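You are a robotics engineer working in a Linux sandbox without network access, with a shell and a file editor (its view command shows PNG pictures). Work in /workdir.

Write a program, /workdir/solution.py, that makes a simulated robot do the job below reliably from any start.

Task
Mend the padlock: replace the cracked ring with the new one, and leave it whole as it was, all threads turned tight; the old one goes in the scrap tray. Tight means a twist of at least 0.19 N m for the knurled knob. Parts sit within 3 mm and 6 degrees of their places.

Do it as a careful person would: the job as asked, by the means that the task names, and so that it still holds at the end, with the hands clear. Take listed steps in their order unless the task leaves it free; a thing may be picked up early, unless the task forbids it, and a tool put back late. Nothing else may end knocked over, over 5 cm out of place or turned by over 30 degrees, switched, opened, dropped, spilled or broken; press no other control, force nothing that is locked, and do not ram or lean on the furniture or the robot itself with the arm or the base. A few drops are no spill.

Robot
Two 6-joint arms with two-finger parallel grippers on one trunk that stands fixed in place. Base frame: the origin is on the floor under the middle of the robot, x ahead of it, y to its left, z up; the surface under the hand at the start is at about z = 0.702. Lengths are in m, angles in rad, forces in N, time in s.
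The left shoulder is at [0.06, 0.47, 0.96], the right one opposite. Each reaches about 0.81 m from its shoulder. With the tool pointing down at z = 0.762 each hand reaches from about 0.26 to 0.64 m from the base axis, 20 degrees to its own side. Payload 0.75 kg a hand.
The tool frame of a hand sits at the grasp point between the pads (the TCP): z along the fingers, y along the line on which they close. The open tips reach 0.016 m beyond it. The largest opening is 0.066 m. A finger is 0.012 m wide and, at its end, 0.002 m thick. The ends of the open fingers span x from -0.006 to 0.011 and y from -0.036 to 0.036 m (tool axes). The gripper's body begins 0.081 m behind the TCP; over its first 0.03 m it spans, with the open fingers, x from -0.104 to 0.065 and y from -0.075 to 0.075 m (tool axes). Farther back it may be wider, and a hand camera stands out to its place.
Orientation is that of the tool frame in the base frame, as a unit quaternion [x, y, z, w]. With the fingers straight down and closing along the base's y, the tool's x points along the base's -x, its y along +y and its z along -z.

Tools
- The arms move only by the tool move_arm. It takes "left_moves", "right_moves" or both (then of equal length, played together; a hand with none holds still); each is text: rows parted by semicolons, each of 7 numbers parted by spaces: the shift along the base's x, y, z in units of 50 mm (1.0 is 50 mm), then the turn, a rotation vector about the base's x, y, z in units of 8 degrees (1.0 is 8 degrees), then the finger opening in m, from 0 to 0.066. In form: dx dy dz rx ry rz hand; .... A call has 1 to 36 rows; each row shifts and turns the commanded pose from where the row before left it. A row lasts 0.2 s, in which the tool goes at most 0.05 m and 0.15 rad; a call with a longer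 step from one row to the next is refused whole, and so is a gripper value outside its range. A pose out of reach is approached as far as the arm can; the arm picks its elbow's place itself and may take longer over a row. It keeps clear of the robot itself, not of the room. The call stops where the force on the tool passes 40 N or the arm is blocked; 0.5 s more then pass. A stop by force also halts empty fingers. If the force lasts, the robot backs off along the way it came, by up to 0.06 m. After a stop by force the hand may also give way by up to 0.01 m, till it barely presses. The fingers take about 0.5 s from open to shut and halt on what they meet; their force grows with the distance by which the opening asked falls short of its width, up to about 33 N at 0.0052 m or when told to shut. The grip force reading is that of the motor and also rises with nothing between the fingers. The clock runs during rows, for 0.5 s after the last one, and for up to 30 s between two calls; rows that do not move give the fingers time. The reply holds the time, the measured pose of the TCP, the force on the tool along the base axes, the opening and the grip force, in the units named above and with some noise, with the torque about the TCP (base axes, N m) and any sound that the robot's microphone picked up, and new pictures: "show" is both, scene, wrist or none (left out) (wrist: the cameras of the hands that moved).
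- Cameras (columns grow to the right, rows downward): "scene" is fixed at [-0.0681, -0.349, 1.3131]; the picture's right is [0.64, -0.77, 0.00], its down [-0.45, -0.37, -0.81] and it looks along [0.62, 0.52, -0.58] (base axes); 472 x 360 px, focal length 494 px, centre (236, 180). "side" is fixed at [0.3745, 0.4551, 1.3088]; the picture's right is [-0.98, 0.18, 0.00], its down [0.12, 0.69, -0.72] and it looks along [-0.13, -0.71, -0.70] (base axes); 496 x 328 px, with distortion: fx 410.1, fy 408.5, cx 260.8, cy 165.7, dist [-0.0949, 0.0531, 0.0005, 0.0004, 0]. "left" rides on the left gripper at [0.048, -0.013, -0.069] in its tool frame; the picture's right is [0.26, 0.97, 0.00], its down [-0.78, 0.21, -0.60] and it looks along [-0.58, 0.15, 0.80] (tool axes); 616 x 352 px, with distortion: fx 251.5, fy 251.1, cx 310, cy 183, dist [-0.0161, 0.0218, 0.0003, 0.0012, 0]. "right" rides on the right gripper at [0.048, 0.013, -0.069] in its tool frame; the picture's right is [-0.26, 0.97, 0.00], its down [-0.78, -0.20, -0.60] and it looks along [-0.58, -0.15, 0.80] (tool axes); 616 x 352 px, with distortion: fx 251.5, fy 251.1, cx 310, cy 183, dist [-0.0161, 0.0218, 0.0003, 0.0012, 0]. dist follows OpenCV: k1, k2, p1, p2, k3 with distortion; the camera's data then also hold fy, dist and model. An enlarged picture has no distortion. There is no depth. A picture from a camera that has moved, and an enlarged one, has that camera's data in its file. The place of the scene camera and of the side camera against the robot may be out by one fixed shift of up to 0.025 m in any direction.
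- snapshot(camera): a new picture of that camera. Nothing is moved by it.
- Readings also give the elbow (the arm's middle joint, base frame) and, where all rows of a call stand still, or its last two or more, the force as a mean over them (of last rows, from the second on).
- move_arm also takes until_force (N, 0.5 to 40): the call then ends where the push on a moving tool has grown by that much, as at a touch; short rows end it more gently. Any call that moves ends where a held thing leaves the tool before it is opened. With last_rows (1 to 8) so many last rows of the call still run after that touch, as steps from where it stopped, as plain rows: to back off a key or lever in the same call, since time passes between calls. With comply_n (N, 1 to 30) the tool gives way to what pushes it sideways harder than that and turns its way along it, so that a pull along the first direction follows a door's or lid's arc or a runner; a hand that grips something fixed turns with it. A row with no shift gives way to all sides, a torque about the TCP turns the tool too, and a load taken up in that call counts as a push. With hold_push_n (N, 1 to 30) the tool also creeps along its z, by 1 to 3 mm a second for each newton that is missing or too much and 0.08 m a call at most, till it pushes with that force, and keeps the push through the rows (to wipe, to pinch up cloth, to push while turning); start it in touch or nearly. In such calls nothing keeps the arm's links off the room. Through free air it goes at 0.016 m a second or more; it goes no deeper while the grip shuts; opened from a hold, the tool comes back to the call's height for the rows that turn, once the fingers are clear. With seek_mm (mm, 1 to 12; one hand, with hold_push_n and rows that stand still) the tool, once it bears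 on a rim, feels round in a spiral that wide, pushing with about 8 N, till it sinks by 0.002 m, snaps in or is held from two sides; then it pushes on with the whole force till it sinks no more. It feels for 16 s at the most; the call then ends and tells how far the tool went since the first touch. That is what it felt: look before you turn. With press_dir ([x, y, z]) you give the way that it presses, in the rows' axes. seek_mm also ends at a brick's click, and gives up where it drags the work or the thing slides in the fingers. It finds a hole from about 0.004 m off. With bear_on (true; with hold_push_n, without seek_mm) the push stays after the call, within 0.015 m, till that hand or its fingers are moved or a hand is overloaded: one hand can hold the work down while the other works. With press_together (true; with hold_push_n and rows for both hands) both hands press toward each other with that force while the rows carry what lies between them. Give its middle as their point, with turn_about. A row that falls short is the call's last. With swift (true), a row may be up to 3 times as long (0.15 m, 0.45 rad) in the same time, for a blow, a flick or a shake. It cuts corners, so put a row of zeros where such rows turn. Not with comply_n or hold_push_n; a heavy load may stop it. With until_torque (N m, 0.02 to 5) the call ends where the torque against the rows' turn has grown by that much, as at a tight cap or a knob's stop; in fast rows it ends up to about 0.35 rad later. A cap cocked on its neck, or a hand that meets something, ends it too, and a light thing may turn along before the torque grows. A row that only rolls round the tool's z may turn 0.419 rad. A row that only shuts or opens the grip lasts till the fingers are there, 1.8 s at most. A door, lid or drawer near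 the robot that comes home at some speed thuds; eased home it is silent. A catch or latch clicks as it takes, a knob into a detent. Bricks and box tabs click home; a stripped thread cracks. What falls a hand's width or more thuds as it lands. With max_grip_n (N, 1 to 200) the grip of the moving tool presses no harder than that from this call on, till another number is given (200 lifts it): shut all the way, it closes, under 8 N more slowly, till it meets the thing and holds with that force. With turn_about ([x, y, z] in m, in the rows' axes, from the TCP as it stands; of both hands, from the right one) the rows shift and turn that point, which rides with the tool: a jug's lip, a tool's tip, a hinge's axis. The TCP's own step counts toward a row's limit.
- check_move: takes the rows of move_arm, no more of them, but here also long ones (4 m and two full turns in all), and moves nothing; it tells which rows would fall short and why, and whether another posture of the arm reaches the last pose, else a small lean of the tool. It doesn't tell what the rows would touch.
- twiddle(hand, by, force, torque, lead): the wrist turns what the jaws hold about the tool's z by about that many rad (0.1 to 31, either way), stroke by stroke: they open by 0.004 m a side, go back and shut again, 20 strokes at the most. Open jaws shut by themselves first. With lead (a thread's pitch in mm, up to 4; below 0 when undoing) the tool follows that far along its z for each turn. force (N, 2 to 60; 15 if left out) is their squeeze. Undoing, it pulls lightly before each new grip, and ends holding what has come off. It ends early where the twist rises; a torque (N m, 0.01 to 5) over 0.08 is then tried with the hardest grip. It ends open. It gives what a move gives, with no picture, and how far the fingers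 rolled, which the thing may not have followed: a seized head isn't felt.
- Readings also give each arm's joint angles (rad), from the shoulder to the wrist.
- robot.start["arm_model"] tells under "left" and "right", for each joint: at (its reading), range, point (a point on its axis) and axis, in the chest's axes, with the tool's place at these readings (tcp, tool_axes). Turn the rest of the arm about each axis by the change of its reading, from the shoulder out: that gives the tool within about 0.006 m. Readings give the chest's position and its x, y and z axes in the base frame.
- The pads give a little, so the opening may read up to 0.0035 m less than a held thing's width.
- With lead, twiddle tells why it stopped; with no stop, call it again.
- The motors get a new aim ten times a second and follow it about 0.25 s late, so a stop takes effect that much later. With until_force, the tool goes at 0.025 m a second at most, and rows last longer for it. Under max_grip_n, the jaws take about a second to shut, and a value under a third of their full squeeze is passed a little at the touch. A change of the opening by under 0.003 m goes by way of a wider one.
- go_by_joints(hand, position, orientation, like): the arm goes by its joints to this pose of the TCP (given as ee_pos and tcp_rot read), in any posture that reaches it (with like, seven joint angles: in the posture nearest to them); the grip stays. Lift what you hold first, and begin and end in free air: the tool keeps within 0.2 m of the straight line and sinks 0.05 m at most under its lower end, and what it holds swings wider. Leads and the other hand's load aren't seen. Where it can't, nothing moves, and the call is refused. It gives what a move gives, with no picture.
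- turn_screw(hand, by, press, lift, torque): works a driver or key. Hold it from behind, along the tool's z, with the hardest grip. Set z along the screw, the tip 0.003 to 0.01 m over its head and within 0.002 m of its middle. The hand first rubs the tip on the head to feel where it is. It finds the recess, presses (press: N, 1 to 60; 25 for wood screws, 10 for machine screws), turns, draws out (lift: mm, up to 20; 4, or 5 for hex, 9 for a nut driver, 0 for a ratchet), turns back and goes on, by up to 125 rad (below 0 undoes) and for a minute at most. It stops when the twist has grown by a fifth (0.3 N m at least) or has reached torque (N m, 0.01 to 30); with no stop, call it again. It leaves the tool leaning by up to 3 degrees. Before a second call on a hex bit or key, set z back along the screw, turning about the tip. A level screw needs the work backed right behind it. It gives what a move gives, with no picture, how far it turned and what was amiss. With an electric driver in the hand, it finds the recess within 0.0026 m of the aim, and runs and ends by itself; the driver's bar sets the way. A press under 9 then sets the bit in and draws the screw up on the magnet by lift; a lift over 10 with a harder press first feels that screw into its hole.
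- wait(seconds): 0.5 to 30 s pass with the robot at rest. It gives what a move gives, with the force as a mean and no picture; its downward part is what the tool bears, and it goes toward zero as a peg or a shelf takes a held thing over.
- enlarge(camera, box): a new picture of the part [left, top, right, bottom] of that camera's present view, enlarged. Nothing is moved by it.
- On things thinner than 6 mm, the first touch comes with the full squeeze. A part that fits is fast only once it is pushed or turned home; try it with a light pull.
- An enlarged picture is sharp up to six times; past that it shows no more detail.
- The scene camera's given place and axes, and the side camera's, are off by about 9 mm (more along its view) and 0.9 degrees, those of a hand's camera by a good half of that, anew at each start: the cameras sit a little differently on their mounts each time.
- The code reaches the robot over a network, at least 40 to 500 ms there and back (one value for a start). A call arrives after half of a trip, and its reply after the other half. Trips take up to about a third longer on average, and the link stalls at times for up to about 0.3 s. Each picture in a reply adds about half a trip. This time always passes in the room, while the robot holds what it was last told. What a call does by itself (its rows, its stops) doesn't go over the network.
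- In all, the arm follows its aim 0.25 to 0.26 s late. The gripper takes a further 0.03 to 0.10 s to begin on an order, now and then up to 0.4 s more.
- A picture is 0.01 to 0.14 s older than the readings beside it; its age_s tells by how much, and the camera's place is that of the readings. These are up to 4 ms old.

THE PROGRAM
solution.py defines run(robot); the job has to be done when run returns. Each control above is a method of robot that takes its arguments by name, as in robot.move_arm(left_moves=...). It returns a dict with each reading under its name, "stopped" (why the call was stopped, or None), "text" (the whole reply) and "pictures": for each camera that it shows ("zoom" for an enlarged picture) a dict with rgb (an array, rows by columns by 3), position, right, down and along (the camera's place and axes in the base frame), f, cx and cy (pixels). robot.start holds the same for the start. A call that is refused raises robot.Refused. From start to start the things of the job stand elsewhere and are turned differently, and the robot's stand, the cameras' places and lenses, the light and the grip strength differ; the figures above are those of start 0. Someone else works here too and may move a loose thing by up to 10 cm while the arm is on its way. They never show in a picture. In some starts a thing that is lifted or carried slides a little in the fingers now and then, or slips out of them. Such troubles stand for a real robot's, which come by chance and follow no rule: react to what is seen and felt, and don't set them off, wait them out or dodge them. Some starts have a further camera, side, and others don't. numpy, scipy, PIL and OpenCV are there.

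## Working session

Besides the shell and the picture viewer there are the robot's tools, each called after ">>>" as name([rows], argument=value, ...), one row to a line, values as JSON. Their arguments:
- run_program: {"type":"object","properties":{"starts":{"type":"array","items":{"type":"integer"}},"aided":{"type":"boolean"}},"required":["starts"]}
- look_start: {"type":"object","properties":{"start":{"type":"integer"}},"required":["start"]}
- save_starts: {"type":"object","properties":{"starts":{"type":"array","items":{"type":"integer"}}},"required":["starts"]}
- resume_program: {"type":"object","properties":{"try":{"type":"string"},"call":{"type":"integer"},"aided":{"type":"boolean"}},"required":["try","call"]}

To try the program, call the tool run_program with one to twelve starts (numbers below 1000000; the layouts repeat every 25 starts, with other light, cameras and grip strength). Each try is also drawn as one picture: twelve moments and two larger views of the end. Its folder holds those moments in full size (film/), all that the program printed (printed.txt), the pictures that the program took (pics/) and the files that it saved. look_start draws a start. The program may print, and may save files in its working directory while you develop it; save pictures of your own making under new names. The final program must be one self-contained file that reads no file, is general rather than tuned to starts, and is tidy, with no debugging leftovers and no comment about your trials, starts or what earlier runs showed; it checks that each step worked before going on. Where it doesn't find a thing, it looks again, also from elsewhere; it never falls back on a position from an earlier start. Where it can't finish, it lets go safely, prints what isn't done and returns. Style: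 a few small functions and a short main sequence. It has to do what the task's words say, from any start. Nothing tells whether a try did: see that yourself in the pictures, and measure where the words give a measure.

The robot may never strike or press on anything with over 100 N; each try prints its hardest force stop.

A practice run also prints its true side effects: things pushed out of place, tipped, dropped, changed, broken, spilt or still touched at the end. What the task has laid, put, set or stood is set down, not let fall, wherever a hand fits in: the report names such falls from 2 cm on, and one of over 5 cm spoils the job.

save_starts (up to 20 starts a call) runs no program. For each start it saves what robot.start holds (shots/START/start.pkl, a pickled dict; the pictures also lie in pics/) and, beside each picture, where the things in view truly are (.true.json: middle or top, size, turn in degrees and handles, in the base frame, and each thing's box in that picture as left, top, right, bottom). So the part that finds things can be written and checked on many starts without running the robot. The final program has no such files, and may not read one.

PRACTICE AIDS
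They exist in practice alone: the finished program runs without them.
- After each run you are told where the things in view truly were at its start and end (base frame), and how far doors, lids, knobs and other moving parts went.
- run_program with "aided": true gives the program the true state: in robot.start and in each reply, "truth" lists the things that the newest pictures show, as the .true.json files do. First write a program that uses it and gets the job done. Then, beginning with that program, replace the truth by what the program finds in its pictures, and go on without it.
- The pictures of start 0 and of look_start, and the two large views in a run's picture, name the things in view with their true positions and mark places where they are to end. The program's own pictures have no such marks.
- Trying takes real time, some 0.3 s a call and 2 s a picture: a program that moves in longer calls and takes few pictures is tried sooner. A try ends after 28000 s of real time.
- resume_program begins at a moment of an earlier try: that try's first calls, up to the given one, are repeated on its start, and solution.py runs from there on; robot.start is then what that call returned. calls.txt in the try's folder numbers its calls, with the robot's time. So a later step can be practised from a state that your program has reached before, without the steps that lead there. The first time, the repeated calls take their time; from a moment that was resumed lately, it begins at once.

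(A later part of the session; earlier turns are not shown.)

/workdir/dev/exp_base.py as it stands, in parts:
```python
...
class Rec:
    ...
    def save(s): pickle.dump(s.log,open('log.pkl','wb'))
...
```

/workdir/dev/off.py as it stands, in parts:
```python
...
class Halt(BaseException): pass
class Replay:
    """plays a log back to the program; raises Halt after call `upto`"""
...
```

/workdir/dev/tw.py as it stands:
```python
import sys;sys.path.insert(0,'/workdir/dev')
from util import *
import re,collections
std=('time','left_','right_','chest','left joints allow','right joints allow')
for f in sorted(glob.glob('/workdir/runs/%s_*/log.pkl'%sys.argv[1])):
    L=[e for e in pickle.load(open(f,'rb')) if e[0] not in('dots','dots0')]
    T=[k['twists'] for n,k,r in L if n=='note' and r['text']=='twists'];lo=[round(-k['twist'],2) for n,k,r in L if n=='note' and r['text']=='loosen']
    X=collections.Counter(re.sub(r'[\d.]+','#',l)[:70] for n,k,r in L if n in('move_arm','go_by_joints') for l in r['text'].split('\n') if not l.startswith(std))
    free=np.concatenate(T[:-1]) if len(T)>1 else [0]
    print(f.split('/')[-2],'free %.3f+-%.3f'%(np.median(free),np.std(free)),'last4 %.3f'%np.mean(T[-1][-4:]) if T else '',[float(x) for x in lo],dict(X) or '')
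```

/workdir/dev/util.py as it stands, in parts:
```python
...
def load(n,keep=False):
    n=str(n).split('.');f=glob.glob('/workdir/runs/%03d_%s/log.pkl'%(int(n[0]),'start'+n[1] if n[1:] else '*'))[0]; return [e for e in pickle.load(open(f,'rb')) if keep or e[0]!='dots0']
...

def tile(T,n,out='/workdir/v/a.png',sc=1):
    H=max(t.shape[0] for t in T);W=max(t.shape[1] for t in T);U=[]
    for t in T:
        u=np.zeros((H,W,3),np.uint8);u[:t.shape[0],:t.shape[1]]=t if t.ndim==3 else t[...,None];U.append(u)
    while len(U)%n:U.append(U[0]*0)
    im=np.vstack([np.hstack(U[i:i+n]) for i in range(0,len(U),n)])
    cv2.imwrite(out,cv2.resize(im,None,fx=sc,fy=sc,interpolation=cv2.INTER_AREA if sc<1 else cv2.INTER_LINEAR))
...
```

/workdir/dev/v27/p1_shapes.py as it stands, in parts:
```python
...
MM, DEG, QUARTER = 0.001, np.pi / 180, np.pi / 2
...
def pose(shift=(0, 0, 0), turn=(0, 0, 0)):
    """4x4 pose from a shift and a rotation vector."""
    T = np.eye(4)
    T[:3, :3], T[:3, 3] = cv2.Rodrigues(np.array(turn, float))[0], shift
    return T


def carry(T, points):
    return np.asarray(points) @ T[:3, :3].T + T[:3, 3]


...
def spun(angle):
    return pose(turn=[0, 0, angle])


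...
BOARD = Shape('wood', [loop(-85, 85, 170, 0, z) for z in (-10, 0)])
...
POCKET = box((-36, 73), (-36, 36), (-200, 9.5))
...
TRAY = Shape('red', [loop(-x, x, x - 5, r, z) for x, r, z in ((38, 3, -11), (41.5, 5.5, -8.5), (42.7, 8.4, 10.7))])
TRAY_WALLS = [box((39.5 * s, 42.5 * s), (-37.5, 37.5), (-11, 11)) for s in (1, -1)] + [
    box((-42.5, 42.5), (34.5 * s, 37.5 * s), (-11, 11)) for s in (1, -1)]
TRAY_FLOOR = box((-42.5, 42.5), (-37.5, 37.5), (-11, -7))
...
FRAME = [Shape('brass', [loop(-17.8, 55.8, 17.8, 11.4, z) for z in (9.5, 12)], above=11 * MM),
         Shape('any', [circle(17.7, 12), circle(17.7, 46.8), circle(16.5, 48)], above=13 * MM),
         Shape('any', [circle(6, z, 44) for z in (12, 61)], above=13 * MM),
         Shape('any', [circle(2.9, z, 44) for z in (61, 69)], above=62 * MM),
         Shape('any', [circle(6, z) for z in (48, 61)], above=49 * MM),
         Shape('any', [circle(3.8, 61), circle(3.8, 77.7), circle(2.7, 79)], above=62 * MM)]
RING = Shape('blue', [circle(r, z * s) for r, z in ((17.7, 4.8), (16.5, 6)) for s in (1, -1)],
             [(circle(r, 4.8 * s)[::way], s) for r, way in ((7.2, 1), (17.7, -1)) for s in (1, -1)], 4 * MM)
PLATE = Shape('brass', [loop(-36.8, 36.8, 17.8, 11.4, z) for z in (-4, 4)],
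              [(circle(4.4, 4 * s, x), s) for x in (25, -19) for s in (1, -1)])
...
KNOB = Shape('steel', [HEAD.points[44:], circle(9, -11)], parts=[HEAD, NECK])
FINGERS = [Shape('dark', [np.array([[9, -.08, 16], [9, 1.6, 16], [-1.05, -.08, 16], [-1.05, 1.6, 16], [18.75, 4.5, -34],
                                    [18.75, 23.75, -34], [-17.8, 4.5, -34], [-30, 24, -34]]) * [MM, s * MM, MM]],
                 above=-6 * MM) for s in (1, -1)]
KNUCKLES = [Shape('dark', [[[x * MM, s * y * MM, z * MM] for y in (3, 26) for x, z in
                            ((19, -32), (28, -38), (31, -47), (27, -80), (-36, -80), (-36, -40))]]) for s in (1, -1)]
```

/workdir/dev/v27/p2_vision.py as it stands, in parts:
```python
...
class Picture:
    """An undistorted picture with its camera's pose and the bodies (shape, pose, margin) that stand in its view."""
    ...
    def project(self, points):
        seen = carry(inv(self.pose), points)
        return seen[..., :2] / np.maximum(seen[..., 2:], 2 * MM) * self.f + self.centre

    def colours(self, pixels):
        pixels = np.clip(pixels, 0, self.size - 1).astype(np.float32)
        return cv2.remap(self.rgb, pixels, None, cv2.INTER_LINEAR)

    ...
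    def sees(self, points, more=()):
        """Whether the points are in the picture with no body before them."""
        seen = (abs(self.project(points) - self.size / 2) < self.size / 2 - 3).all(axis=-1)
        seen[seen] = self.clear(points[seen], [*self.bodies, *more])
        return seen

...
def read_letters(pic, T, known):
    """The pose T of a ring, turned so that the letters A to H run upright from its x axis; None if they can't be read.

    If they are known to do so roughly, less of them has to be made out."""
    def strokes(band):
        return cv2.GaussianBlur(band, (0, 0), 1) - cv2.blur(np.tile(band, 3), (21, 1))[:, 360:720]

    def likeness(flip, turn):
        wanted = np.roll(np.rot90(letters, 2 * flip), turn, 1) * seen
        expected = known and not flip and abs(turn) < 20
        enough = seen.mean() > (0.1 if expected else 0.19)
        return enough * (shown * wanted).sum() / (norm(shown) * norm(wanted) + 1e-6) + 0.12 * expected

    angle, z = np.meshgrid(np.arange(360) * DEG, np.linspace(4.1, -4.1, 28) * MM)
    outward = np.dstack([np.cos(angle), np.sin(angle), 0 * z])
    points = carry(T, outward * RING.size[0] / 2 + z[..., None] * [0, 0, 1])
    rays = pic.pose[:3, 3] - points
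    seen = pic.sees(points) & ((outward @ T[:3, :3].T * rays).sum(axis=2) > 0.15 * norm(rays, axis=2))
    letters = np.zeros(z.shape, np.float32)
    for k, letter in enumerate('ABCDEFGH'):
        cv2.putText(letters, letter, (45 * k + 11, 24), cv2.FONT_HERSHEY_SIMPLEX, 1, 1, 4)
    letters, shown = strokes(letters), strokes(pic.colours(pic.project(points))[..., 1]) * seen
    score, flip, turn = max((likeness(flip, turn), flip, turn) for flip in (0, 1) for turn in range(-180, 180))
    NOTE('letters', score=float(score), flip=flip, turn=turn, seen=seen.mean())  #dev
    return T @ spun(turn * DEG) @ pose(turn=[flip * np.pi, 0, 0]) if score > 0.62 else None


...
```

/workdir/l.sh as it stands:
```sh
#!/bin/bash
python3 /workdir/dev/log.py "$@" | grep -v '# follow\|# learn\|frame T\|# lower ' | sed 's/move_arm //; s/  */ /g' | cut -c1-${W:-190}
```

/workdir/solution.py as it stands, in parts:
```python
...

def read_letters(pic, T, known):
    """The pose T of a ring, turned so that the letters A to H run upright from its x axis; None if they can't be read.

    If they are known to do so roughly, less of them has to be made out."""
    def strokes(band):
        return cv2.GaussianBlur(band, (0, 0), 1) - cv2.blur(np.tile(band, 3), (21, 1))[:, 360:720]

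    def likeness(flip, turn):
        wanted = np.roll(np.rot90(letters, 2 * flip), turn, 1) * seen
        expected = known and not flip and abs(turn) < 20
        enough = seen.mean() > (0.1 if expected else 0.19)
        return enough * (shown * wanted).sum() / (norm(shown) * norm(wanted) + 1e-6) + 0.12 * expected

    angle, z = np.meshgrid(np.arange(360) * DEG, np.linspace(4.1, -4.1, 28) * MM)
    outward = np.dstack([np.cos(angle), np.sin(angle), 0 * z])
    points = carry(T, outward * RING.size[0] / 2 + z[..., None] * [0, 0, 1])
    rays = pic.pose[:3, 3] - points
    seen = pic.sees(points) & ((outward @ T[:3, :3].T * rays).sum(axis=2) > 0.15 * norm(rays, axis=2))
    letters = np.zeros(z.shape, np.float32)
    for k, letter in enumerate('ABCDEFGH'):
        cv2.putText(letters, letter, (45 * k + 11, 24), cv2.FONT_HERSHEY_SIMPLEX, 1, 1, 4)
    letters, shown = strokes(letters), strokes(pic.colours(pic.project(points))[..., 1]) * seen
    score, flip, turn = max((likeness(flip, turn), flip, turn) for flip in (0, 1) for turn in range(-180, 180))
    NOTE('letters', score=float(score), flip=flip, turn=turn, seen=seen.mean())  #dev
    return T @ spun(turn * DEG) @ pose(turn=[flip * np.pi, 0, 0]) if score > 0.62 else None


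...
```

```bash
cd /workdir && export OMP_NUM_THREADS=1 OPENBLAS_NUM_THREADS=1 && python3 dev/tw.py 028 | cut -c1-330; for s in $(seq 112 123); do ./l.sh 028.$s > /tmp/l$s.txt; done; grep -n TROUBLE /tmp/l11[2-9].txt /tmp/l12?.txt | cut -c1-150
```

```text
028_start112 free 0.000+-0.000 last4 0.300 [0.09, 0.06, 0.05, 0.05, 0.08, 0.05, 0.0, 0.06] 
028_start113 free 0.050+-0.023 last4 0.278 [0.08, 0.05, 0.09, 0.05, 0.04, 0.06, 0.07, 0.05] 
028_start114 free 0.060+-0.023 last4 0.277 [0.09, 0.05, 0.08, 0.02, 0.09, 0.03, 0.03, 0.04] {'stopped in row # (left hand): the held thing left the tool; the comman': 1, 'stopped in row # (left hand): the torque grew by the amount asked; the': 1}
028_start115 free 0.000+-0.000 last4 0.298 [0.08, 0.09, 0.08, 0.07, 0.06, 0.03, 0.08, 0.07] 
028_start116 free 0.050+-0.019 last4 0.302 [0.11, 0.04, 0.05, 0.06, 0.06, 0.09, 0.07, 0.02, 0.03] 
028_start117 free 0.000+-0.000 last4 0.333 [0.06, 0.05, 0.03, 0.04, 0.09, 0.05, 0.04, 0.06, 0.03] 
028_start118 free 0.060+-0.017 last4 0.288 [0.03, 0.02, 0.04, 0.06, 0.09, 0.02, 0.07, 0.06] 
028_start119 free 0.060+-0.033 last4 0.290 [0.05, 0.05, 0.03, 0.04, 0.05, 0.04, 0.03, 0.06] {'stopped in row # (left hand): the held thing left the tool; the comman': 1, 'stopped in row # (left hand): the torque grew by the amount asked; the': 1}
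028_start120 free 0.000+-0.000 last4 0.283 [0.06, 0.09, 0.04, 0.06, 0.11, 0.08, 0.03, 0.04] {'stopped in row # (left hand): the torque grew by the amount asked; the': 5}
028_start121 free 0.070+-0.017 last4 0.285 [0.07, 0.07, 0.07, 0.04, 0.09, 0.09, 0.06, 0.08] {'stopped in row # (left hand): the torque grew by the amount asked; the': 3}
028_start122 free 0.050+-0.022 last4 0.290 [0.08, 0.09, 0.07, 0.03, 0.01, 0.08, 0.01, 0.07] {'stopped in row # (left hand): the held thing left the tool; the comman': 1, 'stopped in row # (left hand): the torque grew by the amount asked; the': 1}
028_start123 free 0.050+-0.024 last4 0.275 [0.03, 0.04, 0.03, 0.04, 0.01, 0.05, 0.03, 0.02] 
/tmp/l112.txt:168:216 # TROUBLE why=the knob is not where it should be
/tmp/l114.txt:112:152 # TROUBLE why=the fingers did not meet the cracked ring squarely
/tmp/l114.txt:151:191 # TROUBLE why=stopped in row 9 (left hand): the held thing left the tool; the commanded pose is now the measured one
/tmp/l116.txt:191:241 # TROUBLE why=the knob is not where it should be
/tmp/l119.txt:141:181 # TROUBLE why=stopped in row 13 (left hand): the held thing left the tool; the commanded pose is now the measured one
/tmp/l122.txt:205:259 # TROUBLE why=stopped in row 8 (left hand): the held thing left the tool; the commanded pose is now the measured one
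```

```bash
cd /workdir && export OMP_NUM_THREADS=1 OPENBLAS_NUM_THREADS=1; for s in $(seq 112 123); do W=400 ./l.sh 028.$s -m > /tmp/l$s.txt; done; grep -h "# twists" /tmp/l11[2-9].txt /tmp/l12?.txt | sed 's/0\././g; s/, / /g' | cut -c1-300
```

```text
371 # twists twists=[.06 .03 .08 .07 .04 .02 .07 .12 .12 .07 .12 .15 .16 .18 .18 .21 .18 .28 .25 .26 .25 .22 .21 .21 .23 .21 .08 .09 .14 .17 .22 .14 .32 .27 .3 .31] step=[-.7 1. -. ][ . -.2 -113.6]
350 # twists twists=[.07 .08 .04 .06 .11 .04 .03 .02 .07 .04 .08 .04 .06 .06 .03 .06 .04 .03 .03 .07 .07 .05 .1 .03 .01 .05 .04 .07 .03] step=[-.7 -1.1 -.7][-.7 -.6 61.1]
379 # twists twists=[.05 .07 .05 .11 .07 .11 .03 .14 .18 .18 .13 .18 .12 .2 .18 .26 .25 .3 .3] step=[ 1.1 -.1 -.4][ .7 -.4 -94.1]
361 # twists twists=[.07 .02 .1 .08 .07 .04 .08 .09 .06 .07 .06 .04 .05 .0 .04 .07 .03 .03 .03 .05 .06 .04 .06 .04 .05 .03 .06 .09 .07] step=[ .4 1.2 -.8][ .5 -.2 61.7]
398 # twists twists=[.03 .06 .1 .09 .08 .09 .05 .1 .06 .07 .05 .09 .14 .13 .16 .09 .15 .14 .18 .14 .17 .2 .2 .31 .2 .25 .29 .37] step=[-.2 2.4 -.3][ .2 .1 -15.4]
325 # twists twists=[.08 .06 .06 .08 .03 .07 .06 .08 .15 .11 .16 .12 .15 .16 .2 .2 .26 .28 .33 .32] step=[ .1 .1 -.3][ -.2 .1 -104. ]
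355 # twists twists=[.08 .05 .06 .05 .06 .06 .05 .08 .03 .05 .05 .06 .02 .04 .06 .04 .03 .06 .0 .03 .09 .07 .04 .03 .04 .06 .06 .07 .06] step=[-.7 -.8 -.2][-.4 -.2 61. ]
386 # twists twists=[.05 .07 -.0 .02 .05 .07 .08 .13 .09 .09 .07 .15 .16 .2 .22 .2 .3 .26 .27 .32 .36] step=[ .7 .2 -.3][ -.6 .9 -96.5]
367 # twists twists=[.04 .03 .07 .07 .07 .03 .11 .12 .09 .05 .12 .12 .07 .04 .14 .15 .11 .07 .12 .09 .16 .21 .22 .22 .23 .18 .21 .12 .17 .17 .1 .22 .23 .26 .32 .29 .35 .37] step=[ . -.3 -.1][ -.1 -.5 -115.4]
361 # twists twists=[.06 .06 .04 .06 .07 .04 .08 .04 .06 .06 .07 .05 .06 .08 .05 .06 .04 .05 .05 .06 .04 .1 .07 .07 .02 .04 .08 .06 .03] step=[ .5 -.3 -.9][ .4 .1 61.7]
383 # twists twists=[.06 .03 .05 .03 .03 .06 .05 .11 .29 .28 .29 .29] step=[ .4 .8 -.3][ .5 -.3 -95.2]
366 # twists twists=[.03 .02 .07 .07 .05 .07 .03 .01 .01 .1 .1 .04 .05 .03 .06 .07 .06 .07 .0 .01 .07 .06 .09 .03 .08 .02 .08 .09 .15] step=[-.6 .2 -.9][-. .1 61.8]
384 # twists twists=[.19 .18 .23 .19 .22 .23 .28 .32 .33] step=[. . .1][ -.1 .1 -18.2]
382 # twists twists=[.07 .06 .07 .1 .05 .07 .02 .05 .07 .1 .11 .1 .1 .07 .03 .08 .04 .07 .1 .15 .13 .16 .14 .07 .06 .03 .09 .18 .2 .2 .2 .23 .26 .33 .31] step=[-.2 -1.2 -.7][ .3 .2 137.7]
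400 # twists twists=[.08 .07 .05 .08 .06 .08 .04 .04 .05 .09 .07 .04 .04 .09 .08 .09 .07 .07 .04 .07 .06 .09 .07 .06 .08 .06 .07 .1 .05] step=[-.1 .3 -1.2][-.3 -.4 61.4]
441 # twists twists=[.08 .03 .09 .09 .05 .05 .03 .06 .09 .07 .06 .09 .09 .08 .08 .07 .09 .05 .13 .06 .04 .16 .19 .16 .19 .24 .19 .2 .27 .25 .33 .29] step=[-.7 -1.5 -.4][ .7 -.8 15.1]
411 # twists twists=[.04 .04 .01 .07 .07 .05 .01 .09 .02 .05 .04 .05 .05 .04 .09 .07 .06 .0 .07 .04 .04 .05 .07 .06 .06 .08 .05 .07 .05] step=[ .6 -.2 -.9][-.8 1.9 61.4]
449 # twists twists=[.02 .07 .04 .04 .07 .06 .07 .06 .1 .07 .06 .11 .13 .11 .09 .08 .11 .09 .12 .15 .17 .16 .23 .19 .28 .25 .31 .32] step=[-.1 .2 -.3][ 2.1 -3.5 -14.9]
342 # twists twists=[.1 .06 .04 .05 .01 .07 .07 .05 .05 .02 .02 .07 .07 .03 .07 .09 .05 .02 .08 .03 .06 .06 .06 .04 .05 .08 .12 .04 .05 .05 .03 .07 .03 .05] step=[-1.2 .2 -1.1][ .1 .1 55.4]
373 # twists twists=[.07 .06 .12 .02 .08 .06 .06 .03 .09 .04 .06 .12 .08 .12 .15 .14 .16 .13 .2 .22 .25 .31 .32] step=[-.1 .5 -.3][ . . -89.6]
```

```bash
cd /workdir && for s in 112 116; do grep -B4 -A14 "TROUBLE" /tmp/l$s.txt | cut -c1-150; echo ----; done;  grep -B12 -A3 "TROUBLE why=the fingers" /tmp/l114.txt | cut -c1-150
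```

```text
214 # seated miss=[-0.6 0.6 -0.5][-0. 0.1 -0. ]
214 # STEP step=screw_on thing=knob
215 372.9 l [0.4251, 0.1699, 0.7694] F [1.3, -2.6, -1.6] M [0.01, 0.03, 0.09] g 0.0406 0.0 j3 1.59 j6 0.66 
216 # inspect thing=knob step=[ 4.3 -1.8 0. ][-0. 0. 0.2] share=0.05293 T=[ 7. 77. 11.3] yaw -87.1 tilt 0.1
216 # TROUBLE why=the knob is not where it should be
216 # STEP step=screw_on thing=knob
217 374.6 l [0.4249, 0.1715, 0.7694] F [1.9, -1.84, -1.57] M [0.02, -0.05, 0.01] g 0.0465 0.1 j3 1.59 j6 0.65 
218 375.8 l [0.4233, 0.1734, 0.7895] F [-0.2, 0.1, -0.9] M [0.01, -0.03, -0.01] g 0.0465 0.1 j3 1.59 j6 0.66 
219 376.9 l [0.4225, 0.1741, 0.812] F [0.4, -1.3, -1.2] M [-0.04, -0.02, -0.04] g 0.0465 0.1 j3 1.59 j6 0.66 
220 go_by_joints 377.8 l [0.4229, 0.1736, 0.8122] F [1.9, -1.7, 0.3] M [0.04, 0.04, -0.01] g 0.0465 0.1 j3 1.59 j6 0.66 
221 381.4 l [0.424, 0.1768, 0.7785] F [-1.3, -0.1, 1.2] M [-0.02, 0.02, 0.03] g 0.0655 0.1 j3 1.61 j6 -0.59 
223 387.1 l [0.435, 0.1831, 0.7807] F [-1.1, 0.8, -0.3] M [0.01, 0.02, -0.01] g 0.0655 0.0 j3 1.60 j6 1.66 
225 395.8 l [0.4331, 0.1727, 0.8131] F [-1.9, 1.8, 1.2] M [0.01, 0.01, -0.01] g 0.0655 0.0 j3 1.28 j6 -2.45 
226 397.3 l [0.4326, 0.1724, 0.8166] F [-2.3, 1.7, 1.3] M [0.05, 0.01, 0.04] g 0.0655 0.0 j3 1.25 j6 -2.76 
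227 # inspect thing=knob share=0.2032 T=[-21.2 58.9 18.1] yaw -90.3 tilt 53.0
228 421.3 l [0.3265, 0.1032, 0.9293] F [2.5, -3.0, -0.7] M [0.02, 0.03, -0.02] g 0.0655 0.0 j3 1.53 j6 0.73 
230 425.4 l [0.3926, 0.1159, 0.8744] F [-2.9, 2.4, 0.2] M [0.02, -0.01, -0.03] g 0.0655 0.1 j3 1.44 j6 2.08 
232 432.4 l [0.3935, 0.1491, 0.8781] F [2.5, -1.7, -2.2] M [0.01, -0.07, 0.03] g 0.0655 0.0 j3 1.57 j6 -0.94 
233 # match thing=steel score=0.3147 T=[-50.8 169.6 4. ] yaw 0.0 tilt 0.0
----
239 # seated miss=[-0.1 0.6 -0.4][0. 0. 0.2]
239 # STEP step=screw_on thing=knob
240 387.8 l [0.4868, 0.1765, 0.7693] F [3.3, -3.2, -1.1] M [-0.02, 0.04, 0.0] g 0.0405 0.1 j3 1.31 j6 0.50 
241 # inspect thing=knob step=[-1.7 -2.9 -0. ][ 0. 0. -0.6] share=-0.001578 T=[ 9.8 77.7 11.2] yaw -105.7 tilt 0.1
241 # TROUBLE why=the knob is not where it should be
241 # STEP step=screw_on thing=knob
242 389.2 l [0.4869, 0.1767, 0.7698] F [2.35, -2.02, -1.25] M [0.03, -0.04, 0.02] g 0.0465 0.1 j3 1.31 j6 0.50 
243 390.3 l [0.4853, 0.1784, 0.7888] F [0.5, 0.6, -0.9] M [-0.01, -0.02, -0.03] g 0.0465 0.1 j3 1.30 j6 0.50 
244 391.4 l [0.4866, 0.1779, 0.8108] F [1.8, -1.7, -1.0] M [-0.05, -0.04, 0.0] g 0.0465 0.1 j3 1.30 j6 0.50 
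245 go_by_joints 392.2 l [0.4867, 0.1778, 0.8108] F [0.1, 0.1, -0.3] M [0.01, 0.04, 0.0] g 0.0465 0.1 j3 1.30 j6 0.50 
246 395.9 l [0.4906, 0.1759, 0.7859] F [2.0, -1.4, -1.2] M [0.02, -0.02, 0.02] g 0.0657 0.1 j3 1.53 j6 -1.03 
248 401.5 l [0.4952, 0.1899, 0.7798] F [-3.2, 2.6, 1.0] M [-0.06, -0.01, 0.0] g 0.0657 0.1 j3 1.33 j6 1.45 
250 410.0 l [0.5045, 0.1767, 0.821] F [-0.7, -0.8, -0.6] M [0.03, -0.03, 0.03] g 0.0657 0.1 j3 1.19 j6 -2.52 
251 411.1 l [0.5049, 0.1767, 0.8213] F [0.6, -0.6, -1.4] M [-0.03, -0.02, 0.02] g 0.0657 0.0 j3 1.19 j6 -2.61 
252 # inspect thing=knob share=0.6451 T=[40.9 72.6 11. ] yaw -1.5 tilt 0.0
253 431.6 l [0.5162, 0.1705, 0.7688] F [-3.6, 2.5, 0.3] M [0.0, 0.0, -0.06] g 0.0405 0.1 j3 1.12 j6 -1.06 
254 # inspect thing=knob step=[0.1 0. 0.3][-0. -0. -0.8] share=0.6487 T=[41. 72.6 11.3] yaw -2.3 tilt 0.0
254 # pick T=[41. 72.6 11.3] yaw -2.3 tilt 0.0 tool=[41.1 71.8 20.3] yaw 93.7 tilt 180.0
254 # settle miss=[ -1.2 -1. -12.3][-0. 0.1 4.9]
----
146 # STEP step=scrap thing=cracked ring
147 270.1 l [0.4247, 0.1495, 0.8207] F [-3.0, 2.3, 0.2] M [-0.01, 0.01, -0.05] g 0.0496 0.1 j3 1.48 j6 0.17 
149 # inspect thing=cracked ring step=[-0.5 0.6 0.3][0.3 0.3 0.4] share=0.9037 T=[-0.5 0.6 54.3] yaw 0.4 tilt 0.4
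149 # pick T=[-0.5 0.6 54.3] yaw 0.4 tilt 0.4 tool=[ 2.6 -1.1 67.8] yaw 150.4 tilt 179.6
149 # settle miss=[ 1.2 -3.1 -20.5][-0.5 0. 0.1]
150 272.1 l [0.4262, 0.1471, 0.7991] F [-0.8, 0.7, 0.8] M [0.07, 0.0, -0.01] g 0.0496 0.0 j3 1.47 j6 0.17 
150 # settle miss=[-0.1 -0.6 0. ][-0.3 -0.2 -0.1]
150 # settle miss=[ -0.1 -0.6 -13.8][-0.3 -0.2 -0.1]
151 273.4 l [0.4265, 0.147, 0.784] F [0.5, 0.6, 0.7] M [0.0, 0.01, 0.01] g 0.0496 0.1 j3 1.48 j6 0.17 
151 # settle miss=[-0.3 -0.5 0. ][-0.2 -0.2 -0.1]
152 274.9 l [0.4255, 0.1462, 0.7824] F [1.05, -1.15, 2.77] M [-0.02, -0.01, 0.01] g 0.0339 33.0 j3 1.48 j6 0.17 
152 # closed miss=[0.8 0.4 2.9][-0. 0. 0.1] opening=0.0339
152 # TROUBLE why=the fingers did not meet the cracked ring squarely
152 # STEP step=scrap thing=cracked ring
153 276.1 l [0.4248, 0.1468, 0.7824] F [0.48, -0.68, 1.4] M [-0.05, -0.03, 0.03] g 0.0397 0.1 j3 1.48 j6 0.17 
154 277.1 l [0.4238, 0.1471, 0.8039] F [0.2, -1.2, -1.1] M [-0.02, -0.02, 0.02] g 0.0397 0.0 j3 1.48 j6 0.17 
```

```bash
cd /workdir && grep -n -E "STEP|seated|letters|inspect|TROUBLE|held|lowered" /tmp/l122.txt | sed -n 40,130p | cut -c1-150; grep -h -E "# seated" /tmp/l11[2-9].txt /tmp/l12?.txt | awk '{print}' | grep -v -E "[0-9]{2}\.[0-9]* .*\]\[" | cut -c1-80
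```

```text
289:188 # held step=[0.9 0. 0.1][-11.6 -4.1 149.6]
292:192 # inspect thing=new ring step=[-0.1 0. -0.1][-0. 0.3 0.4] share=0.8847 T=[ 0.9 -1.5 106.8] yaw 0.3 tilt 0.6
293:192 # letters score=0.12 flip=0 turn=19 seen=0.01508
294:192 # held step=[0.8 0. 0.2][-12. -4. 149.2]
306:201 # lowered miss=[ -0.8 1.3 -12.4][ 0.6 0. -0.1]
310:204 # lowered miss=[ 0.2 0.5 -1.4][ 0.6 -0.2 0. ]
313:208 # inspect thing=new ring step=[-0.5 -0.3 0.3][ 0. -0.1 -0.2] share=0.9221 T=[ 0.1 -0.6 54.3] yaw 0.4 tilt 0.1
314:208 # letters score=0.12 flip=0 turn=19 seen=0
316:211 # inspect thing=new ring step=[0.5 0.1 0.4][0.1 0.1 1.2] share=0.9161 T=[ 0.6 -0.5 54.7] yaw 1.6 tilt 0.1
317:211 # letters score=0.7811 flip=0 turn=119 seen=0.3076
318:211 # STEP step=fit_on thing=new ring
319:211 # seated miss=[-0.1 0.3 -0.7][ -0.1 0.1 -120.7]
321:214 # inspect thing=new ring step=[-0.3 0.2 0.1][ 0. -0.1 0.5] share=0.9175 T=[ 0.3 -0.2 54.8] yaw 121.1 tilt 0.1
322:214 # letters score=0.12 flip=0 turn=19 seen=0
344:225 # inspect thing=new ring step=[-0.4 -0.1 -0.1][ 0.5 0.2 -0.3] share=0.9039 T=[ -0.8 0.7 101.2] yaw 120.5 tilt 0.7
345:225 # letters score=0.12 flip=0 turn=19 seen=0.0005952
346:225 # held step=[-0.2 0.1 1.3][-5.1 -9.4 65.9]
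349:229 # inspect thing=new ring step=[ 0.1 -0.5 0.3][-3.4 0.2 -0.2] share=0.908 T=[ 1.4 -0.7 101.1] yaw -0.2 tilt 3.4
350:229 # letters score=0.5982 flip=0 turn=-4 seen=0.1595
351:229 # held step=[ 0.3 -0.2 1.1][-2.3 -7.3 66.3]
372:243 # lowered miss=[-0.4 1.9 -1.3][0.6 0.2 0.1]
375:247 # inspect thing=new ring step=[-0.9 1.7 0.5][0. 0.1 0.3] share=0.9302 T=[-0.4 0. 54.5] yaw -1.1 tilt 0.1
376:247 # letters score=0.12 flip=0 turn=19 seen=0.01042
378:250 # inspect thing=new ring step=[0.5 0.2 0.1][-0. 0.1 -1.2] share=0.9006 T=[ 0.1 0.2 54.7] yaw -2.3 tilt 0.2
379:250 # letters score=0.9403 flip=0 turn=-1 seen=0.3071
380:250 # STEP step=fit_on thing=new ring
381:250 # seated miss=[ 0.2 -0.4 -0.7][-0. -0.2 3.2]
382:250 # STEP step=fit_on thing=end plate
383:250 # seated miss=[ 48.1 -129.7 60.6][ 0.4 0. -179.9]
385:253 # inspect thing=end plate step=[ 0.2 -0.1 0.1][-0. -0.2 -0. ] share=0.8391 T=[-28.6 129.3 4.5] yaw 179.9 tilt 0.4
399:259 503.7 l [0.4079, 0.1279, 0.7699] F [0.7, -0.6, -0.1] M [0.05, 0.0, 0.0] g 0.0 25.8 j3 1.31 j6 0.72 stopped in row 8 (left hand): the held thin
400:259 # TROUBLE why=stopped in row 8 (left hand): the held thing left the tool; the commanded pose is now the measured one
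401:259 # STEP step=fit_on thing=end plate
410:273 # inspect thing=end plate share=0.7162 T=[-27.2 127.5 4. ] yaw 178.9 tilt 0.0
411:273 # seated miss=[ 45.7 -128.1 61. ][ -0. 0. -178.6]
413:276 # inspect thing=end plate step=[ 0.1 -0.4 0. ][-0. -0.1 0.5] share=0.8226 T=[-27. 127.2 4. ] yaw 179.4 tilt 0.1
425:281 # inspect thing=end plate step=[-0.1 0.2 0.4][-0.3 -0.6 -0. ] share=0.8088 T=[-26.5 126.4 43.9] yaw 179.6 tilt 1.1
426:281 # held step=[1.1 0.2 1.5][ 16.7 0.1 -179. ]
428:283 # inspect thing=end plate step=[ 0.6 0.2 -1.9][ 0.4 -2.2 0.4] share=0.8707 T=[18.8 1.5 97.8] yaw 0.7 tilt 1.7
429:283 # held step=[ 1.4 -0. 3.5][-13.3 -0.8 179.3]
448:293 # lowered miss=[ -1.7 1.8 -18.6][ 0.6 2. -0.3]
453:297 # lowered miss=[-0.6 -0.6 -1.7][ 0.5 1.3 -0. ]
456:301 # inspect thing=end plate step=[-0.9 1. -1.3][ 0.1 -0.1 -0.1] share=0.8336 T=[18.6 0.9 63.4] yaw 0.2 tilt 0.1
457:301 # STEP step=fit_on thing=end plate
458:301 # seated miss=[ 0. -1. 1.6][-0.1 0.1 0.1]
459:301 # STEP step=screw_on thing=knob
461:304 # inspect thing=knob step=[ 0.1 -0.1 0.2][-0. -0. -0.4] share=0.6083 T=[-39.9 78.6 11.4] yaw 169.2 tilt 0.1
473:309 # inspect thing=knob step=[-0.3 -0.6 0.4][ 0.3 -0. -0.2] share=0.5711 T=[-39.2 77.6 47.8] yaw 168.7 tilt 0.5
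474:309 # held step=[-0.4 0.1 0.8][ 0.8 -0.1 66.4]
477:312 # inspect thing=knob step=[-0.1 -0. 0.4][ 0. 0. -0.] share=0.6024 T=[ 0.8 0.6 106.9] yaw 97.7 tilt 1.5
478:312 # held step=[-0.4 0.2 0.4][-0. -0. 0.]
488:317 # lowered miss=[ 0.6 -0.7 -0.1][ 1.4 0.8 -0. ]
494:321 # STEP step=screw_on thing=knob
496:323 # inspect thing=knob step=[0.6 0.2 0.9][-0. -0. 0.] share=0.711 T=[ 0.4 -0.2 87.2] yaw 0.0 tilt 0.0
510:332 # inspect thing=knob step=[-0.3 0.6 -0.8][-0. -0. -0.] share=0.7416 T=[ 0.1 0.4 86.4] yaw -0.0 tilt 0.0
526:342 # inspect thing=knob step=[-0.2 0.1 -1.1][ 0. -0. -0.] share=0.6633 T=[-0.1 0.5 85.3] yaw -0.0 tilt 0.0
547:356 # inspect thing=knob step=[-0.1 0.1 -1.1][ 0. -0. -0.] share=0.7147 T=[-0.2 0.6 84.3] yaw -0.0 tilt 0.0
561:365 # inspect thing=knob step=[ 0.1 0.3 -0.4][-0. -0. -0.] share=0.7236 T=[-0.2 0.9 83.9] yaw -0.0 tilt 0.0
579:376 # inspect thing=knob step=[ 0.3 -0.6 -1.4][-0. 0. 0.] share=0.7365 T=[ 0.1 0.3 82.5] yaw 0.0 tilt 0.0
627:416 # inspect thing=knob step=[-0.2 0.4 -0.6][-0. -0. -0.] share=0.7163 T=[-0.1 0.7 81.9] yaw -0.0 tilt 0.0
671:453 # inspect thing=knob step=[-0.4 -0.2 -1.1][ 0. -0. -0.] share=0.6613 T=[-0.5 0.5 80.8] yaw -0.0 tilt 0.0
672:453 # STEP step=look_over thing=cracked ring
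674:456 # inspect thing=scrap tray step=[-0.9 0.3 0.2][ 0.1 -0.1 -0.3] share=0.8723 T=[-103.8 24.1 8.4] yaw 117.5 tilt 7.8
676:459 # inspect thing=cracked ring step=[ 2.2 0. -0.2][-0.1 -0.1 -1.7] share=0.5481 T=[-101.4 22.6 9.1] yaw 21.7 tilt 0.7
677:459 # STEP step=withdraw thing=
190 # seated miss=[ 0.5 0. -0.6][-0.1 -0.1 -1.4]
214 # seated miss=[-0.6 0.6 -0.5][-0. 0.1 -0. ]
219 # seated miss=[ 0.7 -0. -0.4][ 0. -0. -0.4]
245 # seated miss=[ 0.4 0.1 -0.2][-0.1 -0. -0.4]
241 # seated miss=[ 0.2 0.5 -0.9][-0. -0.2 0.6]
263 # seated miss=[-1.2 0.5 -0.2][-0. -0. 0.1]
196 # seated miss=[-0.1 0.1 -0.7][ 0. -0. -0.2]
222 # seated miss=[-0.6 0.3 0.1][-0.1 -0.1 -0.3]
213 # seated miss=[ 0. 0.3 -0.8][-0. 0. 0.5]
239 # seated miss=[-0.1 0.6 -0.4][0. 0. 0.2]
200 # seated miss=[ 0.4 -0. -1. ][ 0.2 -0.3 179.8]
230 # seated miss=[ 0.6 0.1 -0.6][ 0. -0.1 -0.6]
256 # seated miss=[ 0.1 -0.1 -0. ][-0. 0.2 0.1]
227 # seated miss=[-0. 0.2 -0.8][ 0. -0.3 -0.3]
255 # seated miss=[-0.4 -0.2 -0. ][-0.1 0.2 0. ]
222 # seated miss=[-0.1 0.4 -0.5][-0. -0.1 -0.9]
246 # seated miss=[-1.2 0.4 0.3][-0.1 -0.1 -0.5]
207 # seated miss=[ 0.5 -0.3 -0.9][ 0.1 0.1 -0.8]
236 # seated miss=[-0.7 0.2 -0.4][0.1 0.1 0. ]
218 # seated miss=[-0.1 -0.3 -0.2][ 0. -0. 0.1]
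245 # seated miss=[-0.7 0.7 -0.2][-0. 0.2 0. ]
211 # seated miss=[-0.1 0.3 -0.7][ -0.1 0.1 -120.7]
250 # seated miss=[ 0.2 -0.4 -0.7][-0. -0.2 3.2]
301 # seated miss=[ 0. -1. 1.6][-0.1 0.1 0.1]
200 # seated miss=[ 0.1 0.7 -0.3][-0. -0.1 -2.3]
224 # seated miss=[-1.1 -0.1 1.1][-0. -0. 0.1]
```

```bash
cd /workdir && for s in $(seq 100 123); do echo $s $(grep "# letters" /tmp/l$s.txt | sed -E 's/.*score=(0?\.?[0-9]{0,2}|-?[0-9.]{0,4})[0-9]* flip=([01]) turn=(-?[0-9]+) seen=([0-9.]{1,4}).*/\1|\2|\3|\4/' | sed 's/0\././g' | tr '\n' ' '); done
```

```text
100 .58|1|-125|.19 .76|1|-36|.35 .86|0|1|.20 .84|0|11|.25 .71|0|1|.25 .83|0|0|.19
101 .78|1|52|.27 .97|0|2|.26 .95|0|0|.28 .85|0|0|.29 .68|1|-139|.28 .81|0|-94|.29 .90|0|2|.28 .84|0|0|.30 .80|0|0|.30 .89|0|1|.30
102 .71|1|-75|.31 .94|0|1|.19 .97|0|0|.24 .86|0|0|.24 .97|0|-1|.18
103 .69|0|-77|.27 .93|0|-1|.23 .87|0|0|.28 .93|0|0|.28 .93|0|0|.24
104 .74|0|117|.31 .87|0|1|.19 .73|0|0|.24 .74|0|0|.24 .89|0|1|.19
105 .74|1|-7|.29 .94|0|0|.26 .92|0|1|.28 .70|0|1|.28 .92|0|-3|.27
106 .80|0|-98|.32 .93|0|0|.26 .91|0|0|.29 .90|0|0|.29 .90|0|0|.26
107 .63|1|-134|.23 .83|0|1|.19 .70|0|0|.26 .73|0|1|.25 .83|0|0|.22
108 .70|1|-100|.26 .73|0|-180|.35 .75|0|0|.34 .87|0|0|.36 .96|0|-1|.21 .92|0|1|.27 .76|0|0|.27 .93|0|0|.23
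109 .47|1|144|.25 .95|0|11|.25 .93|0|0|.27 .82|0|0|.27 .95|0|-1|.24
110 .78|1|149|.33 .96|0|1|.25 .92|0|0|.27 .92|0|-1|.27 .93|0|1|.26
111 .69|1|154|.30 .82|0|-1|.39 .66|0|1|.33 .86|0|-4|.38 .86|0|1|.25 .75|0|2|.28 .82|0|0|.28 .88|0|-1|.26
112 .58|1|-144|.28 .70|1|-143|.38 .89|0|2|.24 .88|0|0|.29 .88|0|0|.28 .93|0|0|.25
113 .52|1|55|.25 .78|1|-35|.38 .78|0|1|.24 .78|0|0|.27 .78|0|0|.27 .82|0|0|.25
114 .65|0|-47|.24 .86|0|0|.16 .85|0|0|.25 .40|1|-141|.35 .73|1|-135|.20 .91|0|1|.13 .87|0|1|.25 .90|0|1|.25 .91|0|0|.21
115 .74|1|-135|.32 .75|0|0|.23 .60|0|0|.26 .73|0|1|.25 .85|0|0|.19
116 .51|0|9|.30 .76|1|144|.31 .98|0|0|.20 .91|0|0|.26 .73|0|0|.25 .91|0|0|.22
117 .51|0|174|.27 .78|0|-5|.24 .77|0|0|.27 .67|0|1|.27 .76|0|-179|.26 .88|0|0|.25 .72|0|1|.27 .78|0|0|.27 .84|0|-1|.25
118 0|1|179|.14 .79|1|-72|.38 .12|0|19|0 .12|0|19|0 .12|0|19|0 .12|0|19|0 .90|0|0|.33
119 .81|1|-44|.37 .86|0|4|.14 .83|0|-1|.27 .74|0|106|.34 .93|0|0|.23 .80|0|0|.27 .87|0|0|.27 .88|0|0|.24
120 .78|0|-135|.39 .93|0|0|.30 .94|0|-1|.25 .92|0|0|.26 .88|0|0|.23
121 .68|1|-173|.38 .12|0|19|.01 .66|0|-10|.28 .85|0|1|.29 .90|0|-1|.28
122 .46|0|120|.24 .12|0|19|0 .12|0|19|.03 .12|0|19|.01 .12|0|19|0 .78|0|119|.30 .12|0|19|0 .12|0|19|.00 .59|0|-4|.15 .12|0|19|.01 .94|0|-1|.30
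123 .70|1|73|.26 .12|0|19|0 .12|0|19|0 .12|0|19|0 .12|0|19|0 .89|0|-1|.32
```

```bash
cd /workdir && cat dev/rp.py | head -50; ls -la runs/028_start117/ | head; df -h . | tail -1
```

```text
# replay a run with its own code; returns namespace and a table of (call, aim, read, sag, reply)
import sys;sys.path.insert(0,'/workdir/dev')
from util import *
from off import Replay,Halt
def replay(name,upto=None):
    n,s=name.split('.');src=open('/workdir/runs/%03d_start%s/solution.py'%(int(n),s)).read()
    G={'__name__':'x'};exec(src,G);L=load(name);R=Replay(L,upto);R.resumed=False;rows=[]
    G['print']=lambda *a:0
    send=G['Arm'].send;jump=G['Arm'].jump;init=G['Bench'].__init__
    def s2(a,aims,**k):
        a0,r0=a.aim.copy(),a.read.copy()
        try: send(a,aims,**k)
        finally: rows.append(dict(c=R.c,aim0=a0,read0=r0,aims=np.array(aims),read=a.read.copy(),sag=a.sag.copy(),reply=a.reply,tool=a.tool,grip=a.grip,arm=a))
    def i2(b,r): init(b,r);G['B']=b
    G['Arm'].send=s2;G['Bench'].__init__=i2
    try: G['_run'](R)
    except (Halt,G['Trouble']): pass
    return G,rows
if __name__=='__main__':
    G,rows=replay(sys.argv[1],int(sys.argv[3]))
    np.set_printoptions(precision=0,formatter={'float':lambda v:'%4.0f'%v})
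    for r in rows:
        if r['c']>=int(sys.argv[2]): print(r['c'],'n',len(r['aims']),'daim',(r['aims'][-1]-r['aim0'])[:5]*1e3,'dq',(r['read']-r['read0'])[:5]*1e3,'lag',(r['aims'][-1]-r['read'])[:5]*1e3,'F',r['reply'][r['arm'].name+'_force'])
total 69632
drwxr-xr-x   4 agent agent     4096 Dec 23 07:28 .
drwxr-xr-x 117 agent agent     4096 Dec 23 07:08 ..
-rw-r--r--   1 agent agent     7775 Jan  1  1970 calls.txt
drwxr-xr-x   2 agent agent     4096 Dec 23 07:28 film
-rw-r--r--   1 agent agent  1464690 Jan  1  1970 film.png
-rw-r--r--   1 agent agent 69728846 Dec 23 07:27 log.pkl
drwxr-xr-x   2 agent agent     4096 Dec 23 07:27 pics
-rw-r--r--   1 agent agent       23 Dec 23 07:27 printed.txt
-rw-r--r--   1 agent agent    72005 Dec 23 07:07 solution.py
/dev/vda        252G   13G   69G  16% /
```

```bash
cd /workdir && cat dev/off.py | head -40; cat > dev/bands.py <<'EOF'
import sys,pickle;sys.path.insert(0,'/workdir/dev')
from util import *
from off import Replay,Halt
def go(name):
    n,s=name.split('.');src=open('/workdir/runs/%03d_start%s/solution.py'%(int(n),s)).read()
    G={'__name__':'x'};exec(src,G);L=load(name);R=Replay(L,None);R.resumed=False;rows=[]
    G['print']=lambda *a:0;G['SAVE']=G['SEEK']=G['DEBUG']=lambda *a:0
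    rl=G['read_letters']
    def hook(pic,T,known):
        out=rl(pic,T,known)
        d=G['_pp'](pic);d['earlier']=None
        rows.append(dict(pic=d,T=T,known=known,out=out,note=G['_LOG'][-1][1]))
        return out
    G['read_letters']=hook
    so=G['screw_on']
    def stop(*a): raise Halt()
    G['screw_on']=stop
    try: G['_run'](R)
    except (Halt,G['Trouble']): pass
    except Exception as e: print(name,'ERR',repr(e)[:200])
    pickle.dump(rows,open('/workdir/dev/bands/%s.pkl'%name,'wb'));print(name,len(rows),[round(r['note']['score'],2) for r in rows],flush=True)
for a in sys.argv[1:]: go(a)
EOF
mkdir -p dev/bands; export OMP_NUM_THREADS=1 OPENBLAS_NUM_THREADS=1; time python3 dev/bands.py 028.117
```

```text
# offline helpers: load the program's parts with dev hooks
import sys,json;sys.path.insert(0,'/workdir/dev')
from util import *
DOTS=[];NOTES=[]
def NOTE(n,**k): NOTES.append((n,k))
def DEBUG(pic,pixels,good): DOTS.append((pic,pixels,good))
for f in sorted(glob.glob('/workdir/dev/p[0-9]_*.py')): exec(compile(open(f).read(),f,'exec'))
def draw(pic,dots=None,s=1):
    im=cv2.resize(pic.rgb[...,::-1].astype(np.uint8),None,fx=s,fy=s)
    for p,px,good in (dots if dots is not None else [d for d in DOTS if d[0] is pic][-1:]):
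        for u,g in zip(px,good): cv2.circle(im,tuple((((u+.5)*s-.5)*8).round().astype(int)),6,(0,255,0) if g else (0,0,255),-1,cv2.LINE_AA,3)
    return im
class Fake:
    def __init__(s,start): s.start=start
def truth(L,name,upto=None):
    for n,k,r in L[:upto][::-1]:
        for t in r.get('truth') or []:
            if t['name']==name: return t
def shot_truth(s):
    return {t['name']:t for f in sorted(glob.glob(f'/workdir/shots/{s}/pics/*.true.json')) for t in json.load(open(f))['things']}
def yaw(T): return np.degrees(np.arctan2(T[1,0],T[0,0]))
def fmt(T): return '%s yaw %.1f tilt %.1f'%(np.round(T[:3,3]*1000,1),yaw(T),np.degrees(lean(T)))
class Halt(BaseException): pass
class Replay:
    """plays a log back to the program; raises Halt after call `upto`"""
    Refused=RuntimeError
    def __init__(s,L,upto=None):
        s.start=L[0][2];s.calls=[e for e in L[1:] if e[0] not in('note','dots')];s.c=0;s.upto=upto or len(s.calls)
    def __getattr__(s,n):
        def g(**k):
            if s.c>=s.upto: raise Halt()
            m,kk,r=s.calls[s.c];s.c+=1
            assert m==n,(s.c,m,n)
            return r
        return g
def overlay(pic,pieces,s=2):
    im=draw(pic,[],s)
    for sh,T in pieces:
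        for u in pic.project(outline(pic,T,sh)[0]): cv2.circle(im,tuple((((u+.5)*s-.5)*8).round().astype(int)),7,(0,255,0),-1,cv2.LINE_AA,3)
    return im
028.117 9 [0.51, 0.78, 0.78, 0.67, 0.77, 0.88, 0.73, 0.79, 0.84]
real	0m47.277s
user	0m42.091s
sys	0m3.381s
```

```bash
cd /workdir && export OMP_NUM_THREADS=1 OPENBLAS_NUM_THREADS=1; (for s in $(seq 100 111); do python3 dev/bands.py 027.$s; done > /tmp/b1.txt 2>&1 &) ; for s in 112 113 114 115 116 118 119 120 121 122 123; do python3 dev/bands.py 028.$s; done > /tmp/b2.txt 2>&1; sleep 20; cat /tmp/b1.txt /tmp/b2.txt | cut -c1-60
```

```text
Still running in the background as job /tmp/bash_jobs.1000/4063d41b84a8 (pid 10898).
```

```bash
cd /workdir && export OMP_NUM_THREADS=1 OPENBLAS_NUM_THREADS=1; cat /tmp/b1.txt /tmp/b2.txt | cut -c1-14 | tr '\n' ';'; cat > dev/bands2.py <<'EOF'
from off import *
import pickle
rows=[]
for f in sorted(glob.glob('/workdir/dev/bands/0*.pkl')):
    for i,r in enumerate(pickle.load(open(f,'rb'))):
        n=r['note']
        if n['seen']<0.1: continue
        p=Picture.__new__(Picture);p.__dict__.update(r['pic']);p.rgb=p.rgb.astype('f')
        SH=[BOARD,POCKET,TRAY,RING,PLATE,KNOB]+TRAY_WALLS+[TRAY_FLOOR]+FRAME+FINGERS+KNUCKLES
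        p.bodies=[(SH[k],P,m) for k,P,m in p.bodies]
        T=r['T']@spun(n['turn']*DEG)@pose(turn=[n['flip']*np.pi,0,0])
        name=f.split('/')[-1][:-4]
        if name=='028.117' and i in(1,2,3): T=T@spun(np.pi)
        angle, z = np.meshgrid(np.arange(360) * DEG, np.linspace(4.1, -4.1, 28) * MM)
        outward = np.dstack([np.cos(angle), np.sin(angle), 0 * z])
        points = carry(T, outward * RING.size[0] / 2 + z[..., None] * [0, 0, 1])
        rays = p.pose[:3, 3] - points
        cos=(outward @ T[:3, :3].T * rays).sum(axis=2)/ norm(rays, axis=2)
        rows.append(dict(name=name,i=i,band=p.colours(p.project(points)),sees=p.sees(points),cos=cos,score=n['score'],px=p.f/norm(rays,axis=2).mean()*MM))
pickle.dump(rows,open('/workdir/dev/bands/all.pkl','wb'));print(len(rows))
def strokes(band): return cv2.GaussianBlur(band, (0, 0), 1) - cv2.blur(np.tile(band, 3), (21, 1))[:, 360:720]
S=0;W=0
for r in rows:
    w=r['sees']*np.clip(r['cos']-.15,0,1);b=r['band'][...,1];m=w>0
    b=(b-np.percentile(b[m],20))/(np.percentile(b[m],97)-np.percentile(b[m],20))
    S=S+b*w;W=W+w
mean=S/(W+1e-6);np.save('/workdir/dev/bands/mean.npy',mean)
letters = np.zeros((28,360), np.float32)
for k, letter in enumerate('ABCDEFGH'): cv2.putText(letters, letter, (45 * k + 11, 24), cv2.FONT_HERSHEY_SIMPLEX, 1, 1, 4)
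ims=[np.dstack([mean*255]*3),np.dstack([letters*255]*3),np.dstack([mean*255,letters*160,mean*0])]+[r['band'][...,::-1]*(.3+.7*(r['sees']&(r['cos']>.15)))[...,None] for r in rows if r['name']=='028.117']
cv2.imwrite('/workdir/v/a.png',cv2.resize(np.vstack(ims).clip(0,255).astype('u1'),None,fx=3,fy=3))
EOF
cd dev; python3 bands2.py
```

```text
027.100 6 [0.5;027.101 10 [0.;027.102 5 [0.7;027.103 5 [0.6;027.104 5 [0.7;027.105 5 [0.7;027.106 5 [0.8;027.107 5 [0.6;027.108 8 [0.7;027.109 5 [0.4;027.110 5 [0.7;028.112 6 [0.5;028.113 6 [0.5;028.114 9 [0.6;028.115 5 [0.7;028.116 6 [0.5;028.118 7 [0.0;028.119 8 [0.8;028.120 5 [0.7;028.121 5 [0.6;028.122 11 [0.;028.123 6 [0.7;131
```

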